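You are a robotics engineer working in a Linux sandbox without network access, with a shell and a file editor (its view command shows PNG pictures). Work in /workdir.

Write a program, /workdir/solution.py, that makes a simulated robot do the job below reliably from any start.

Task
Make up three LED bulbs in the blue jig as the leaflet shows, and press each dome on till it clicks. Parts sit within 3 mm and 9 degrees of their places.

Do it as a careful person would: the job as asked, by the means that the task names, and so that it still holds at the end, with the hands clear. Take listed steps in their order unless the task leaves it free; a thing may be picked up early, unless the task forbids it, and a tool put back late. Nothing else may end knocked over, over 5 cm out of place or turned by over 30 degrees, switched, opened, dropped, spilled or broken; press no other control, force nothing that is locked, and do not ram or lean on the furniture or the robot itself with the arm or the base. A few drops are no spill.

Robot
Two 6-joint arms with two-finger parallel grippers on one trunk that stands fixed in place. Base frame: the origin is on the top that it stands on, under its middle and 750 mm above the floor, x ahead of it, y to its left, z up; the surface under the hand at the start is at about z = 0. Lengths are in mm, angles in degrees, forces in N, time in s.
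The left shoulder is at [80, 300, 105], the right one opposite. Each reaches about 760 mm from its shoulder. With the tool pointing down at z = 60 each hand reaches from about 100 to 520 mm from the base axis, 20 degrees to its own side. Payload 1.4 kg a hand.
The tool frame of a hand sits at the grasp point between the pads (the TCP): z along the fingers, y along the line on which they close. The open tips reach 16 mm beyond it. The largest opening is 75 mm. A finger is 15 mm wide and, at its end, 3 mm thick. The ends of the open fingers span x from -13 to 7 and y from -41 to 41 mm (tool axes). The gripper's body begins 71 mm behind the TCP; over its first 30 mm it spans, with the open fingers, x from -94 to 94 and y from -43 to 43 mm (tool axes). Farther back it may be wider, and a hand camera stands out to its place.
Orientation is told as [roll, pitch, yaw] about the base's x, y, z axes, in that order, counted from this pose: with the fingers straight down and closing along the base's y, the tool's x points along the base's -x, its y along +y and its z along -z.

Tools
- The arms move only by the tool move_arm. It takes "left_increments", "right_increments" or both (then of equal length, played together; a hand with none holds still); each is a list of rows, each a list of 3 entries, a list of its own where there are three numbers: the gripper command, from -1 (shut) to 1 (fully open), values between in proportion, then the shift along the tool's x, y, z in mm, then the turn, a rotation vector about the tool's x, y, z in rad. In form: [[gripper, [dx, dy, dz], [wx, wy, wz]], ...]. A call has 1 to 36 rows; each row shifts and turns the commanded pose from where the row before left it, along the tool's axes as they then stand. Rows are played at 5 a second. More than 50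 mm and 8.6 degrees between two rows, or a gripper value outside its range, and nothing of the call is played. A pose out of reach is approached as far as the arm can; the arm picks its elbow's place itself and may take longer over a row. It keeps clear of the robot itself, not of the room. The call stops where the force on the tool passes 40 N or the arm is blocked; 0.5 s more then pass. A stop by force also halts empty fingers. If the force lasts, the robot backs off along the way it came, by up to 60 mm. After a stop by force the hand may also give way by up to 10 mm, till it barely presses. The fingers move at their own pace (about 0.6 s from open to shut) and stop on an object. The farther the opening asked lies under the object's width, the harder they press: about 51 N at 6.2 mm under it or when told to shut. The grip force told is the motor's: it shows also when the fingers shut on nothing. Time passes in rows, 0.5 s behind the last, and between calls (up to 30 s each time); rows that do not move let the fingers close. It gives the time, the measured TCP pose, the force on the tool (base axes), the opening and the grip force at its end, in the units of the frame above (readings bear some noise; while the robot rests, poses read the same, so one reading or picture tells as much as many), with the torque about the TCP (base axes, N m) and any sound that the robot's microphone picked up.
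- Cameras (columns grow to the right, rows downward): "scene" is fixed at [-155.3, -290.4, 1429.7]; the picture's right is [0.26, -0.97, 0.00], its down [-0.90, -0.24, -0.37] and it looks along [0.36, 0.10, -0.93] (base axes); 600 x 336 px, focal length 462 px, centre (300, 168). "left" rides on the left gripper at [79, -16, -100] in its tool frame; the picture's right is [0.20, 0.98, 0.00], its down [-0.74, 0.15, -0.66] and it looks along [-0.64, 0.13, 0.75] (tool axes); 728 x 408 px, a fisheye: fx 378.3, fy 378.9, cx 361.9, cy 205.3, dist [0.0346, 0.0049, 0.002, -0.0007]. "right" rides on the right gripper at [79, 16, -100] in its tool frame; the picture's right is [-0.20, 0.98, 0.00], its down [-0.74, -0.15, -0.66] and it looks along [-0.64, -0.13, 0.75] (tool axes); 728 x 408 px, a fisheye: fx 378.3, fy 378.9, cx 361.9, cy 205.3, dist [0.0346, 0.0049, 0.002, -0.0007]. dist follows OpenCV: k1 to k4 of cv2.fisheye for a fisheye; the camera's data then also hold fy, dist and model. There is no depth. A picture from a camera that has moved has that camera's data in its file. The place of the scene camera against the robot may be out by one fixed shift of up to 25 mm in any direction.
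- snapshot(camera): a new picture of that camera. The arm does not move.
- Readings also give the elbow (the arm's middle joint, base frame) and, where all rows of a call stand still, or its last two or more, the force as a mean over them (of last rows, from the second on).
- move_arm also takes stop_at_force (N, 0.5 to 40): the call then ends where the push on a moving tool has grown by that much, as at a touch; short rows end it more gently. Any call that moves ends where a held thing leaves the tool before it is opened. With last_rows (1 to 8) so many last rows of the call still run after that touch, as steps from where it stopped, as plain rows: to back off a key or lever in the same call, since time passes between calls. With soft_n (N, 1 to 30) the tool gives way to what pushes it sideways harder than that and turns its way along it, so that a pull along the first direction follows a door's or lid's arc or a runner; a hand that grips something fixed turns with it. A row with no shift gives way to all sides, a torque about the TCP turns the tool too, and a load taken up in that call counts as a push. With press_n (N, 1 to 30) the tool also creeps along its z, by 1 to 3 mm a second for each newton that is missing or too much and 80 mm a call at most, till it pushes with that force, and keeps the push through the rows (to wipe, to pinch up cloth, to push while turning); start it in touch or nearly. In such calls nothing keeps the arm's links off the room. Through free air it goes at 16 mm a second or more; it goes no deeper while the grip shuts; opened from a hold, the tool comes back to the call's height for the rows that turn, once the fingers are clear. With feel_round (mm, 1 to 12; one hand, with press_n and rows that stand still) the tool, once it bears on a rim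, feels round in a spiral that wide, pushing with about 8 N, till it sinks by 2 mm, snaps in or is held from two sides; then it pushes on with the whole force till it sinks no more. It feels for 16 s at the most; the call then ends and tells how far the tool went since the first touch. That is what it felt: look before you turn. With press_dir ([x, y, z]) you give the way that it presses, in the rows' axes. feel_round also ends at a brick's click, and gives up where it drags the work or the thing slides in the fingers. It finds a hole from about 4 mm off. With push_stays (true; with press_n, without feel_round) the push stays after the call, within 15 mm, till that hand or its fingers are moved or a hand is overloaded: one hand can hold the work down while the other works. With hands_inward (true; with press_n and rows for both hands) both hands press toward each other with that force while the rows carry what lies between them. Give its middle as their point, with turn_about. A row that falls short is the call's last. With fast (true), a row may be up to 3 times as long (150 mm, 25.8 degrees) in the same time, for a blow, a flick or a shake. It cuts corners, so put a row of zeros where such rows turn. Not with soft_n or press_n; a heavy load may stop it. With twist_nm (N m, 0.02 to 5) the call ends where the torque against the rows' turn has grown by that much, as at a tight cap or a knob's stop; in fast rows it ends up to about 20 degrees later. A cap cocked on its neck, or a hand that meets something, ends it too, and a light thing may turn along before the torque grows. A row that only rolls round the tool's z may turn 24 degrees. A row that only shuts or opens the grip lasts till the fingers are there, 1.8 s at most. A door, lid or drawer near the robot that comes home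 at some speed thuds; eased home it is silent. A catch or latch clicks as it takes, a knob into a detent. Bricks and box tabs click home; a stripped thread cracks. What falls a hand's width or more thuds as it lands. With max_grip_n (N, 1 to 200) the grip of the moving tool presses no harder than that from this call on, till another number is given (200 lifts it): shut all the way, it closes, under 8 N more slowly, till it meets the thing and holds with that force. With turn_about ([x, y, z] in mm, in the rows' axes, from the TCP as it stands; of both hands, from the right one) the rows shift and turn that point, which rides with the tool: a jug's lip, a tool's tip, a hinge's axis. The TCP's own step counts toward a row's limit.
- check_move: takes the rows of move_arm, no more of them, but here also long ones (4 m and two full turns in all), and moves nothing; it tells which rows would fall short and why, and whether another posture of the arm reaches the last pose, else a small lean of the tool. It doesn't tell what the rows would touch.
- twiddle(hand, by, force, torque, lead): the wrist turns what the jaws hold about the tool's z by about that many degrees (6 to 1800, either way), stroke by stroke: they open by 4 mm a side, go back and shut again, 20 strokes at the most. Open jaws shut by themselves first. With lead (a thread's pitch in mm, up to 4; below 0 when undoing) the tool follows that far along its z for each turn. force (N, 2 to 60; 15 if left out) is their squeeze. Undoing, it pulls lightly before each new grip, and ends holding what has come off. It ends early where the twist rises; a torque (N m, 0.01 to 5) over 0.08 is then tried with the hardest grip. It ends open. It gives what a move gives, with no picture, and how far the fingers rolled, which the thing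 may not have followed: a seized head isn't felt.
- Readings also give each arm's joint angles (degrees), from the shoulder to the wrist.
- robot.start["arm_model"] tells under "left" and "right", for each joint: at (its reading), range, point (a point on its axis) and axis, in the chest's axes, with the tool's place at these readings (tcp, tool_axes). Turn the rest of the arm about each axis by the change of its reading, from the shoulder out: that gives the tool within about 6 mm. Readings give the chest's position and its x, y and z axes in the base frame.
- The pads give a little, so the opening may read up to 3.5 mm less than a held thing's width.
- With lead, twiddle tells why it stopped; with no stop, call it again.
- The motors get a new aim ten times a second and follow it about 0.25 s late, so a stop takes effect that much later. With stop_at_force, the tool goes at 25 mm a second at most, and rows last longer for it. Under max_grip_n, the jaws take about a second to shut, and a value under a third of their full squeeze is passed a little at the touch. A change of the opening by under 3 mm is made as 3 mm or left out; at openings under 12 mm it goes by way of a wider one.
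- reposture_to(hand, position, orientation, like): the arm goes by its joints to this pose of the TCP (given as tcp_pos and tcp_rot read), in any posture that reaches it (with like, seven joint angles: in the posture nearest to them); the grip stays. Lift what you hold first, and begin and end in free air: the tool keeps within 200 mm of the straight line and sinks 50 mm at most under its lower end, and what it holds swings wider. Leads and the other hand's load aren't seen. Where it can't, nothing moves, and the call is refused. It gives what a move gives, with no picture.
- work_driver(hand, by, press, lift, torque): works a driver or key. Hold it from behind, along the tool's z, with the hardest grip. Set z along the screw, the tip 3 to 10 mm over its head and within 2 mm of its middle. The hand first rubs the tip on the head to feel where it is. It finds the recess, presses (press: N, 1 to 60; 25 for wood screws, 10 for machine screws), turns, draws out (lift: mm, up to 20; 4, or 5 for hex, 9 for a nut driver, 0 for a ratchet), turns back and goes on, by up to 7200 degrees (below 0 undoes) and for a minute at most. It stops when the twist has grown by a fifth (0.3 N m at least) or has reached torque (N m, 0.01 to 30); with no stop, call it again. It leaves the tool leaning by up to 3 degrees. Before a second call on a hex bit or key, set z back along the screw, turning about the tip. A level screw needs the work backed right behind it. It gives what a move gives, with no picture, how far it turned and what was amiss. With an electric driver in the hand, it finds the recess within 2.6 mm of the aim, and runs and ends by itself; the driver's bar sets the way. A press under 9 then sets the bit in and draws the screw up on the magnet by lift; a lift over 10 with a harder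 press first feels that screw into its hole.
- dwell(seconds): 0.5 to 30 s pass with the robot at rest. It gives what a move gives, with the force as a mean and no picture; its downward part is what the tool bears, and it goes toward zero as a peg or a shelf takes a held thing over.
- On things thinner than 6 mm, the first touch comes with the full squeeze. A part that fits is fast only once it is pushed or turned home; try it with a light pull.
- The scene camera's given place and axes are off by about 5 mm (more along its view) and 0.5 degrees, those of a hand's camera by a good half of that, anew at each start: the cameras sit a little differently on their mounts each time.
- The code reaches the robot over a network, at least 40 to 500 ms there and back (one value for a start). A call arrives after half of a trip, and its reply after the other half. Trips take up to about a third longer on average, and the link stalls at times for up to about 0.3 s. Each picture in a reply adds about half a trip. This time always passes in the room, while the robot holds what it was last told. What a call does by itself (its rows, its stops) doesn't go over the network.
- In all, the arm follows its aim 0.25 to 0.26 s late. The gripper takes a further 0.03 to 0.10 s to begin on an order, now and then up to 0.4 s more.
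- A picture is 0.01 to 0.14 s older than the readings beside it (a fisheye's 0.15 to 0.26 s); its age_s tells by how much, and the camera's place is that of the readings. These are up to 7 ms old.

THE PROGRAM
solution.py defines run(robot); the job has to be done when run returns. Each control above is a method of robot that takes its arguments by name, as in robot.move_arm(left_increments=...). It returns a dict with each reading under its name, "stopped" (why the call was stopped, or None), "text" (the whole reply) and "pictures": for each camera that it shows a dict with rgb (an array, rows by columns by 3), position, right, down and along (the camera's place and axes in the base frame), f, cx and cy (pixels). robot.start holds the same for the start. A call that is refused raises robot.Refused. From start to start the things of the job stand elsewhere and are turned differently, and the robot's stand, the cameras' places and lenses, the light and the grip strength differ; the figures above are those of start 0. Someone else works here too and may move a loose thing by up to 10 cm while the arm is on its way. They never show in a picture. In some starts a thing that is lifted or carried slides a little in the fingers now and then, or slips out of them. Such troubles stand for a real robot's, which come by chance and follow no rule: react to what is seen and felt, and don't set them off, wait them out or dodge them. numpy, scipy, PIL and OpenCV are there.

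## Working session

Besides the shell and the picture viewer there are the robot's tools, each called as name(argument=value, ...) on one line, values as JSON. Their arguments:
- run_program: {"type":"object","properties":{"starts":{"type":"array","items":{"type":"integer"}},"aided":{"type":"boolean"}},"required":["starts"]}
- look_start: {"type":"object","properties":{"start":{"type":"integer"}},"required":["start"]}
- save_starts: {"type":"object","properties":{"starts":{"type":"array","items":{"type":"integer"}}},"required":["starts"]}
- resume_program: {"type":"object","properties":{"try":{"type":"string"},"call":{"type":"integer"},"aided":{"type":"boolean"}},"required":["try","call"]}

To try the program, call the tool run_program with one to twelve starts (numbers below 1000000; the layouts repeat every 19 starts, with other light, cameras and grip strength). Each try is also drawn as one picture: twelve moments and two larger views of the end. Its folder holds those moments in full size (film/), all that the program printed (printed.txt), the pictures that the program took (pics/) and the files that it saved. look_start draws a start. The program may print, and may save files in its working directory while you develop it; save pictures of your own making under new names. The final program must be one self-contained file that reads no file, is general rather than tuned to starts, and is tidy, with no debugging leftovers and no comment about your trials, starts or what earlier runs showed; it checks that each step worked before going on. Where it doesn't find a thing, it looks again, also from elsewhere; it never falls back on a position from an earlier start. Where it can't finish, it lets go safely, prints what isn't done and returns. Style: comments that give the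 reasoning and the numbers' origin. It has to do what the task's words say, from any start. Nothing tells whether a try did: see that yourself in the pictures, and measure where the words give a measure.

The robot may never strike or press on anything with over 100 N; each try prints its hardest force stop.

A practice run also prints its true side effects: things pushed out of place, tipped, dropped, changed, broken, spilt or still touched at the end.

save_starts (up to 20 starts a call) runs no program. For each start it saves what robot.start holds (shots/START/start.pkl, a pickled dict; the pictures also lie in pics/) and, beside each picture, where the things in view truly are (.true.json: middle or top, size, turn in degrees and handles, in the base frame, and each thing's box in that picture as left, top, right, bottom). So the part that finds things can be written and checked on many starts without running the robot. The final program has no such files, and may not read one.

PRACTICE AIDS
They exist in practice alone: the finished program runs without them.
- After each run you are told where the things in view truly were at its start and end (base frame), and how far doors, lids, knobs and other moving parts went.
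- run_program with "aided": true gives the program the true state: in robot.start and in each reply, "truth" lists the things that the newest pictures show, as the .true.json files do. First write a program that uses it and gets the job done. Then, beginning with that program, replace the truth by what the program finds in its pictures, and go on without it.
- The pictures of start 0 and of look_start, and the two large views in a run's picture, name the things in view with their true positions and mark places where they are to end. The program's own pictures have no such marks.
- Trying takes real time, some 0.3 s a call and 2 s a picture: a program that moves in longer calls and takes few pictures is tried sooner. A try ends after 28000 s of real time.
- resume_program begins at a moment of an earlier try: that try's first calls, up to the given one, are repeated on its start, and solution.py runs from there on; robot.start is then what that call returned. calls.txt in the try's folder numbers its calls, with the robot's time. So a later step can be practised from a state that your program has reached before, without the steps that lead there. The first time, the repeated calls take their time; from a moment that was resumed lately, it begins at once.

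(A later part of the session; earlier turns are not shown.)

run_program(starts=[108,70,51,111,73,59,69,62], aided=true)

```text
start 108: the program ran to its end; ended at 933 s after 431 calls; force stops 0; side effects: none; picture: runs/050_start108/film.png
truly, at the start (base frame, mm): bulb housing middle [392.0, 87.0, 45.0], turned 99.0 degrees; green driver board middle [444.0, -162.0, 26.0], turned -61.0 degrees; yellow-dotted lamp plate middle [304.0, -400.0, 26.0], turned -90.0 degrees; bulb housing middle [478.0, 119.0, 45.0], turned 169.0 degrees; yellow-dotted lamp plate middle [304.0, -475.0, 26.0], turned -90.0 degrees; bulb housing middle [278.0, 133.0, 45.0], turned 75.0 degrees; green driver board middle [461.0, 203.0, 26.0], turned -145.0 degrees; yellow-dotted lamp plate middle [304.0, -550.0, 26.0], turned -90.0 degrees; opal dome middle [409.0, -251.0, 35.0], turned -52.0 degrees; opal dome middle [350.0, -627.0, 35.0], turned 175.0 degrees; opal dome middle [489.0, -531.0, 35.0], turned 111.0 degrees; bulb job board middle [359.0, -190.0, 19.0], turned -90.0 degrees; blue bulb jig middle [314.0, -190.0, 35.0], turned -90.0 degrees; bulb leaflet middle [628.0, -158.0, 133.0], turned -90.0 degrees
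truly, at the end (base frame, mm): bulb housing middle [314.0, -190.0, 73.0], turned 89.0 degrees; green driver board middle [314.0, -190.0, 94.0], turned -105.0 degrees; yellow-dotted lamp plate middle [314.0, -286.0, 99.0], turned -65.0 degrees; bulb housing middle [314.0, -285.0, 73.0], turned 87.0 degrees; yellow-dotted lamp plate middle [314.0, -190.0, 99.0], turned -15.0 degrees; bulb housing middle [314.0, -95.0, 73.0], turned 93.0 degrees; green driver board middle [314.0, -94.0, 94.0], turned 163.0 degrees; yellow-dotted lamp plate middle [314.0, -94.0, 99.0], turned -15.0 degrees; opal dome middle [314.0, -95.0, 123.0], turned 39.0 degrees; opal dome middle [314.0, -285.0, 123.0], turned -141.0 degrees; opal dome middle [314.0, -190.0, 123.0], turned 156.0 degrees; blue bulb jig middle [314.0, -190.0, 35.0], turned -90.0 degrees; bulb job board middle [359.0, -190.0, 19.0], turned -90.0 degrees; bulb leaflet middle [628.0, -158.0, 133.0], turned -90.0 degrees
Setback: the fingers missed the driver board

start 70: the program ran to its end; ended at 1010 s after 418 calls; force stops 0; side effects: none; picture: runs/050_start70/film.png
truly, at the start (base frame, mm): bulb housing middle [392.0, 87.0, 45.0], turned 99.0 degrees; green driver board middle [444.0, -162.0, 26.0], turned -61.0 degrees; yellow-dotted lamp plate middle [304.0, -400.0, 26.0], turned -90.0 degrees; bulb housing middle [478.0, 119.0, 45.0], turned 169.0 degrees; green driver board middle [177.0, 152.0, 9.0], turned 122.0 degrees; yellow-dotted lamp plate middle [304.0, -475.0, 26.0], turned -90.0 degrees; bulb housing middle [278.0, 133.0, 45.0], turned 75.0 degrees; green driver board middle [461.0, 203.0, 26.0], turned -145.0 degrees; yellow-dotted lamp plate middle [304.0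, -550.0, 26.0], turned -90.0 degrees; opal dome middle [409.0, -251.0, 35.0], turned -52.0 degrees; opal dome middle [350.0, -627.0, 35.0], turned 175.0 degrees; opal dome middle [489.0, -531.0, 35.0], turned 111.0 degrees; bulb job board middle [359.0, -190.0, 19.0], turned -90.0 degrees; blue bulb jig middle [314.0, -190.0, 35.0], turned -90.0 degrees; bulb leaflet middle [628.0, -158.0, 133.0], turned -90.0 degrees
truly, at the end (base frame, mm): bulb housing middle [314.0, -190.0, 73.0], turned 92.0 degrees; green driver board middle [315.0, -190.0, 94.0], turned -98.0 degrees; yellow-dotted lamp plate middle [314.0, -95.0, 99.0], turned -22.0 degrees; bulb housing middle [314.0, -95.0, 73.0], turned 88.0 degrees; yellow-dotted lamp plate middle [315.0, -190.0, 99.0], turned -32.0 degrees; bulb housing middle [314.0, -285.0, 73.0], turned 92.0 degrees; green driver board middle [314.0, -95.0, 94.0], turned 167.0 degrees; yellow-dotted lamp plate middle [314.0, -285.0, 99.0], turned -44.0 degrees; opal dome middle [314.0, -95.0, 123.0], turned 54.0 degrees; opal dome middle [314.0, -285.0, 123.0], turned -125.0 degrees; opal dome middle [314.0, -190.0, 123.0], turned 156.0 degrees; blue bulb jig middle [314.0, -190.0, 35.0], turned -90.0 degrees; bulb job board middle [359.0, -190.0, 19.0], turned -90.0 degrees; bulb leaflet middle [628.0, -158.0, 133.0], turned -90.0 degrees
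Setback: stopped in row 6 (left hand): the held thing left the tool; the commanded pose is now the measured one

start 51: the program ran to its end; ended at 1219 s after 457 calls; force stops 0; side effects: none; picture: runs/050_start51/film.png
truly, at the start (base frame, mm): bulb housing middle [392.0, 87.0, 45.0], turned 99.0 degrees; green driver board middle [444.0, -162.0, 26.0], turned -61.0 degrees; yellow-dotted lamp plate middle [304.0, -400.0, 26.0], turned -90.0 degrees; bulb housing middle [478.0, 119.0, 45.0], turned 169.0 degrees; yellow-dotted lamp plate middle [304.0, -475.0, 26.0], turned -90.0 degrees; bulb housing middle [278.0, 133.0, 45.0], turned 75.0 degrees; green driver board middle [461.0, 203.0, 26.0], turned -145.0 degrees; yellow-dotted lamp plate middle [304.0, -550.0, 26.0], turned -90.0 degrees; opal dome middle [409.0, -251.0, 35.0], turned -52.0 degrees; opal dome middle [350.0, -627.0, 35.0], turned 175.0 degrees; opal dome middle [489.0, -531.0, 35.0], turned 111.0 degrees; bulb job board middle [359.0, -190.0, 19.0], turned -90.0 degrees; blue bulb jig middle [314.0, -190.0, 35.0], turned -90.0 degrees; bulb leaflet middle [628.0, -158.0, 133.0], turned -90.0 degrees
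truly, at the end (base frame, mm): bulb housing middle [314.0, -190.0, 73.0], turned 90.0 degrees; bulb housing middle [314.0, -285.0, 73.0], turned 89.0 degrees; green driver board middle [314.0, -190.0, 94.0], turned 88.0 degrees; yellow-dotted lamp plate middle [314.0, -285.0, 99.0], turned -46.0 degrees; bulb housing middle [314.0, -95.0, 73.0], turned 92.0 degrees; yellow-dotted lamp plate middle [314.0, -190.0, 99.0], turned -32.0 degrees; opal dome middle [314.0, -95.0, 123.0], turned 39.0 degrees; opal dome middle [314.0, -285.0, 123.0], turned -124.0 degrees; opal dome middle [314.0, -190.0, 123.0], turned 156.0 degrees; blue bulb jig middle [314.0, -190.0, 35.0], turned -90.0 degrees; bulb job board middle [359.0, -190.0, 19.0], turned -90.0 degrees; bulb leaflet middle [628.0, -158.0, 133.0], turned -90.0 degrees
truly, parts that move: mailer left front ear turns from 90 (shut) to 0 (open) degrees: -0 at the start, -0 to -0 on the way, -0 at the end; mailer right front ear turns from 90 (shut) to 0 (open) degrees: -0 at the start, -0 to -0 on the way, -0 at the end
Setback: the fingers missed the driver board
Setback: the fingers missed the driver board

start 111: the program ran to its end; ended at 1099 s after 488 calls; force stops 0; side effects: none; picture: runs/050_start111/film.png
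truly, at the start (base frame, mm): bulb housing middle [215.0, 110.0, 45.0], turned 116.0 degrees; green driver board middle [454.0, -183.0, 26.0], turned -174.0 degrees; yellow-dotted lamp plate middle [304.0, -400.0, 26.0], turned -90.0 degrees; bulb housing middle [226.0, 283.0, 20.0], turned -166.0 degrees; green driver board middle [374.0, 218.0, 26.0], turned 180.0 degrees; yellow-dotted lamp plate middle [304.0, -475.0, 26.0], turned -90.0 degrees; bulb housing middle [210.0, -7.0, 45.0], turned -40.0 degrees; green driver board middle [485.0, 139.0, 26.0], turned 163.0 degrees; yellow-dotted lamp plate middle [304.0, -550.0, 26.0], turned -90.0 degrees; opal dome middle [456.0, -312.0, 35.0], turned -169.0 degrees; opal dome middle [212.0, -306.0, 35.0], turned 75.0 degrees; opal dome middle [211.0, -439.0, 35.0], turned 167.0 degrees; bulb job board middle [359.0, -190.0, 19.0], turned -90.0 degrees; blue bulb jig middle [314.0, -190.0, 35.0], turned -90.0 degrees; bulb leaflet middle [626.0, -234.0, 133.0], turned -89.0 degrees
truly, at the end (base frame, mm): bulb housing middle [314.0, -95.0, 73.0], turned -87.0 degrees; green driver board middle [314.0, -285.0, 94.0], turned 140.0 degrees; bulb housing middle [314.0, -190.0, 73.0], turned -88.0 degrees; green driver board middle [314.0, -95.0, 94.0], turned 126.0 degrees; bulb housing middle [314.0, -285.0, 73.0], turned -90.0 degrees; green driver board middle [314.0, -190.0, 94.0], turned 85.0 degrees; opal dome middle [314.0, -190.0, 123.0], turned 175.0 degrees; opal dome middle [314.0, -95.0, 123.0], turned 74.0 degrees; opal dome middle [314.0, -285.0, 123.0], turned -120.0 degrees; blue bulb jig middle [314.0, -190.0, 35.0], turned -90.0 degrees; bulb job board middle [359.0, -190.0, 19.0], turned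 -90.0 degrees; bulb leaflet middle [626.0, -234.0, 133.0], turned -89.0 degrees
Setback: the housing is not where it was
Setback: stopped in row 6 (right hand): the held thing left the tool; the commanded pose is now the measured one

start 73: the program ran to its end; ended at 1047 s after 432 calls; force stops 0; side effects: none; picture: runs/050_start73/film.png
truly, at the start (base frame, mm): bulb housing middle [215.0, 110.0, 45.0], turned 116.0 degrees; green driver board middle [454.0, -183.0, 26.0], turned -174.0 degrees; yellow-dotted lamp plate middle [304.0, -400.0, 26.0], turned -90.0 degrees; bulb housing middle [226.0, 283.0, 20.0], turned -166.0 degrees; green driver board middle [374.0, 218.0, 26.0], turned 180.0 degrees; yellow-dotted lamp plate middle [304.0, -475.0, 26.0], turned -90.0 degrees; bulb housing middle [210.0, -7.0, 45.0], turned -40.0 degrees; green driver board middle [485.0, 139.0, 26.0], turned 163.0 degrees; yellow-dotted lamp plate middle [304.0, -550.0, 26.0], turned -90.0 degrees; opal dome middle [456.0, -312.0, 35.0], turned -169.0 degrees; opal dome middle [212.0, -306.0, 35.0], turned 75.0 degrees; opal dome middle [211.0, -439.0, 35.0], turned 167.0 degrees; bulb job board middle [359.0, -190.0, 19.0], turned -90.0 degrees; blue bulb jig middle [314.0, -190.0, 35.0], turned -90.0 degrees; bulb leaflet middle [626.0, -234.0, 133.0], turned -89.0 degrees
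truly, at the end (base frame, mm): bulb housing middle [314.0, -95.0, 73.0], turned 93.0 degrees; green driver board middle [314.0, -285.0, 94.0], turned 140.0 degrees; bulb housing middle [314.0, -190.0, 73.0], turned -87.0 degrees; green driver board middle [314.0, -96.0, 94.0], turned 135.0 degrees; bulb housing middle [314.0, -285.0, 73.0], turned -91.0 degrees; green driver board middle [314.0, -190.0, 94.0], turned 84.0 degrees; opal dome middle [314.0, -190.0, 123.0], turned 175.0 degrees; opal dome middle [314.0, -95.0, 123.0], turned 73.0 degrees; opal dome middle [314.0, -285.0, 123.0], turned -119.0 degrees; blue bulb jig middle [314.0, -190.0, 35.0], turned -90.0 degrees; bulb job board middle [359.0, -190.0, 19.0], turned -90.0 degrees; bulb leaflet middle [626.0, -234.0, 133.0], turned -89.0 degrees
Setback: the housing is not where it was
Setback: the housing is not where it was

start 59: the program ran to its end; ended at 843 s after 383 calls; force stops 0; side effects: none; picture: runs/050_start59/film.png
truly, at the start (base frame, mm): bulb housing middle [418.0, 254.0, 45.0], turned 48.0 degrees; green driver board middle [417.0, -48.0, 26.0], turned 34.0 degrees; yellow-dotted lamp plate middle [304.0, -300.0, 26.0], turned -90.0 degrees; bulb housing middle [221.0, 131.0, 45.0], turned -58.0 degrees; green driver board middle [384.0, 163.0, 26.0], turned 160.0 degrees; yellow-dotted lamp plate middle [304.0, -375.0, 26.0], turned -90.0 degrees; bulb housing middle [276.0, 310.0, 45.0], turned 51.0 degrees; green driver board middle [422.0, 375.0, 9.0], turned 33.0 degrees; yellow-dotted lamp plate middle [304.0, -450.0, 26.0], turned -90.0 degrees; opal dome middle [466.0, -142.0, 35.0], turned -99.0 degrees; opal dome middle [376.0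, -335.0, 35.0], turned 103.0 degrees; opal dome middle [492.0, -374.0, 35.0], turned -129.0 degrees; bulb job board middle [359.0, -90.0, 19.0], turned -90.0 degrees; blue bulb jig middle [314.0, -90.0, 35.0], turned -90.0 degrees; bulb leaflet middle [621.0, -90.0, 133.0], turned -90.0 degrees
truly, at the end (base frame, mm): bulb housing middle [314.0, -90.0, 73.0], turned 90.0 degrees; green driver board middle [315.0, -90.0, 94.0], turned 1.0 degrees; bulb housing middle [314.0, -185.0, 73.0], turned -92.0 degrees; bulb housing middle [314.0, 5.0, 73.0], turned 88.0 degrees; green driver board middle [314.0, -185.0, 94.0], turned 157.0 degrees; yellow-dotted lamp plate middle [315.0, -90.0, 99.0], turned -21.0 degrees; opal dome middle [314.0, -185.0, 123.0], turned -132.0 degrees; opal dome middle [314.0, -90.0, 123.0], turned 161.0 degrees; opal dome middle [314.0, 5.0, 123.0], turned -85.0 degrees; blue bulb jig middle [314.0, -90.0, 35.0], turned -90.0 degrees; bulb job board middle [359.0, -90.0, 19.0], turned -90.0 degrees; bulb leaflet middle [621.0, -90.0, 133.0], turned -90.0 degrees

start 69: the program ran to its end; ended at 916 s after 382 calls; force stops 0; side effects: none; picture: runs/050_start69/film.png
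truly, at the start (base frame, mm): bulb housing middle [221.0, 170.0, 45.0], turned -162.0 degrees; green driver board middle [460.0, -93.0, 26.0], turned -80.0 degrees; yellow-dotted lamp plate middle [304.0, -400.0, 26.0], turned -90.0 degrees; bulb housing middle [205.0, -121.0, 45.0], turned 117.0 degrees; green driver board middle [395.0, 282.0, 9.0], turned -178.0 degrees; yellow-dotted lamp plate middle [304.0, -475.0, 26.0], turned -90.0 degrees; bulb housing middle [445.0, 110.0, 45.0], turned -150.0 degrees; green driver board middle [242.0, 45.0, 26.0], turned 68.0 degrees; yellow-dotted lamp plate middle [304.0, -550.0, 26.0], turned -90.0 degrees; opal dome middle [463.0, -242.0, 35.0], turned -149.0 degrees; opal dome middle [408.0, -423.0, 35.0], turned -168.0 degrees; opal dome middle [467.0, -536.0, 35.0], turned -133.0 degrees; bulb job board middle [359.0, -190.0, 19.0], turned -90.0 degrees; blue bulb jig middle [314.0, -190.0, 35.0], turned -90.0 degrees; bulb leaflet middle [621.0, -190.0, 133.0], turned -90.0 degrees
truly, at the end (base frame, mm): bulb housing middle [314.0, -285.0, 73.0], turned 90.0 degrees; green driver board middle [314.0, -190.0, 94.0], turned -123.0 degrees; bulb housing middle [314.0, -190.0, 73.0], turned 87.0 degrees; green driver board middle [315.0, -95.0, 94.0], turned 100.0 degrees; bulb housing middle [314.0, -95.0, 73.0], turned 91.0 degrees; yellow-dotted lamp plate middle [314.0, -190.0, 99.0], turned -15.0 degrees; opal dome middle [314.0, -285.0, 123.0], turned 152.0 degrees; opal dome middle [314.0, -95.0, 123.0], turned -106.0 degrees; opal dome middle [314.0, -190.0, 123.0], turned -71.0 degrees; blue bulb jig middle [314.0, -190.0, 35.0], turned -90.0 degrees; bulb job board middle [359.0, -190.0, 19.0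], turned -90.0 degrees; bulb leaflet middle [621.0, -190.0, 133.0], turned -90.0 degrees

start 62: the program ran to its end; ended at 1603 s after 429 calls; force stops 0; side effects: none; picture: runs/050_start62/film.png
truly, at the start (base frame, mm): bulb housing middle [229.0, 103.0, 45.0], turned 122.0 degrees; green driver board middle [432.0, -8.0, 26.0], turned 177.0 degrees; yellow-dotted lamp plate middle [304.0, -300.0, 26.0], turned -90.0 degrees; bulb housing middle [398.0, 394.0, 20.0], turned 23.0 degrees; green driver board middle [495.0, 142.0, 26.0], turned -178.0 degrees; yellow-dotted lamp plate middle [304.0, -375.0, 26.0], turned -90.0 degrees; bulb housing middle [261.0, 334.0, 45.0], turned 179.0 degrees; green driver board middle [339.0, 273.0, 26.0], turned 139.0 degrees; yellow-dotted lamp plate middle [304.0, -450.0, 26.0], turned -90.0 degrees; opal dome middle [437.0, -206.0, 35.0], turned -43.0 degrees; opal dome middle [288.0, -546.0, 30.0], turned -177.0 degrees; opal dome middle [430.0, -380.0, 35.0], turned -29.0 degrees; bulb job board middle [359.0, -90.0, 19.0], turned -90.0 degrees; blue bulb jig middle [314.0, -90.0, 35.0], turned -90.0 degrees; bulb leaflet middle [625.0, -43.0, 133.0], turned -90.0 degrees
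truly, at the end (base frame, mm): bulb housing middle [314.0, -185.0, 73.0], turned 93.0 degrees; green driver board middle [315.0, -184.0, 94.0], turned 170.0 degrees; yellow-dotted lamp plate middle [304.0, -300.0, 26.0], turned -90.0 degrees; bulb housing middle [306.0, 514.0, 20.0], turned -35.0 degrees; green driver board middle [495.0, 142.0, 26.0], turned -178.0 degrees; yellow-dotted lamp plate middle [315.0, 5.0, 99.0], turned -20.0 degrees; bulb housing middle [314.0, 5.0, 73.0], turned 87.0 degrees; green driver board middle [314.0, 6.0, 94.0], turned 97.0 degrees; yellow-dotted lamp plate middle [315.0, -185.0, 99.0], turned -38.0 degrees; opal dome middle [314.0, 5.0, 123.0], turned -42.0 degrees; opal dome middle [288.0, -546.0, 30.0], turned -177.0 degrees; opal dome middle [314.0, -185.0, 123.0], turned 18.0 degrees; blue bulb jig middle [314.0, -90.0, 35.0], turned -90.0 degrees; bulb job board middle [359.0, -90.0, 19.0], turned -90.0 degrees
Setback: the housing is not where it was
Setback: no housing within reach
Setback: no housing within reach
Setback: no housing within reach
Setback: no housing within reach
Setback: no housing within reach
Setback: no housing within reach
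Setback: no housing within reach
Setback: no housing within reach
Setback: no housing within reach
Setback: no housing within reach
Setback: no housing within reach
Setback: no housing within reach
Not done: the middle bulb lacks its housing, driver board, lamp plate, dome.
```

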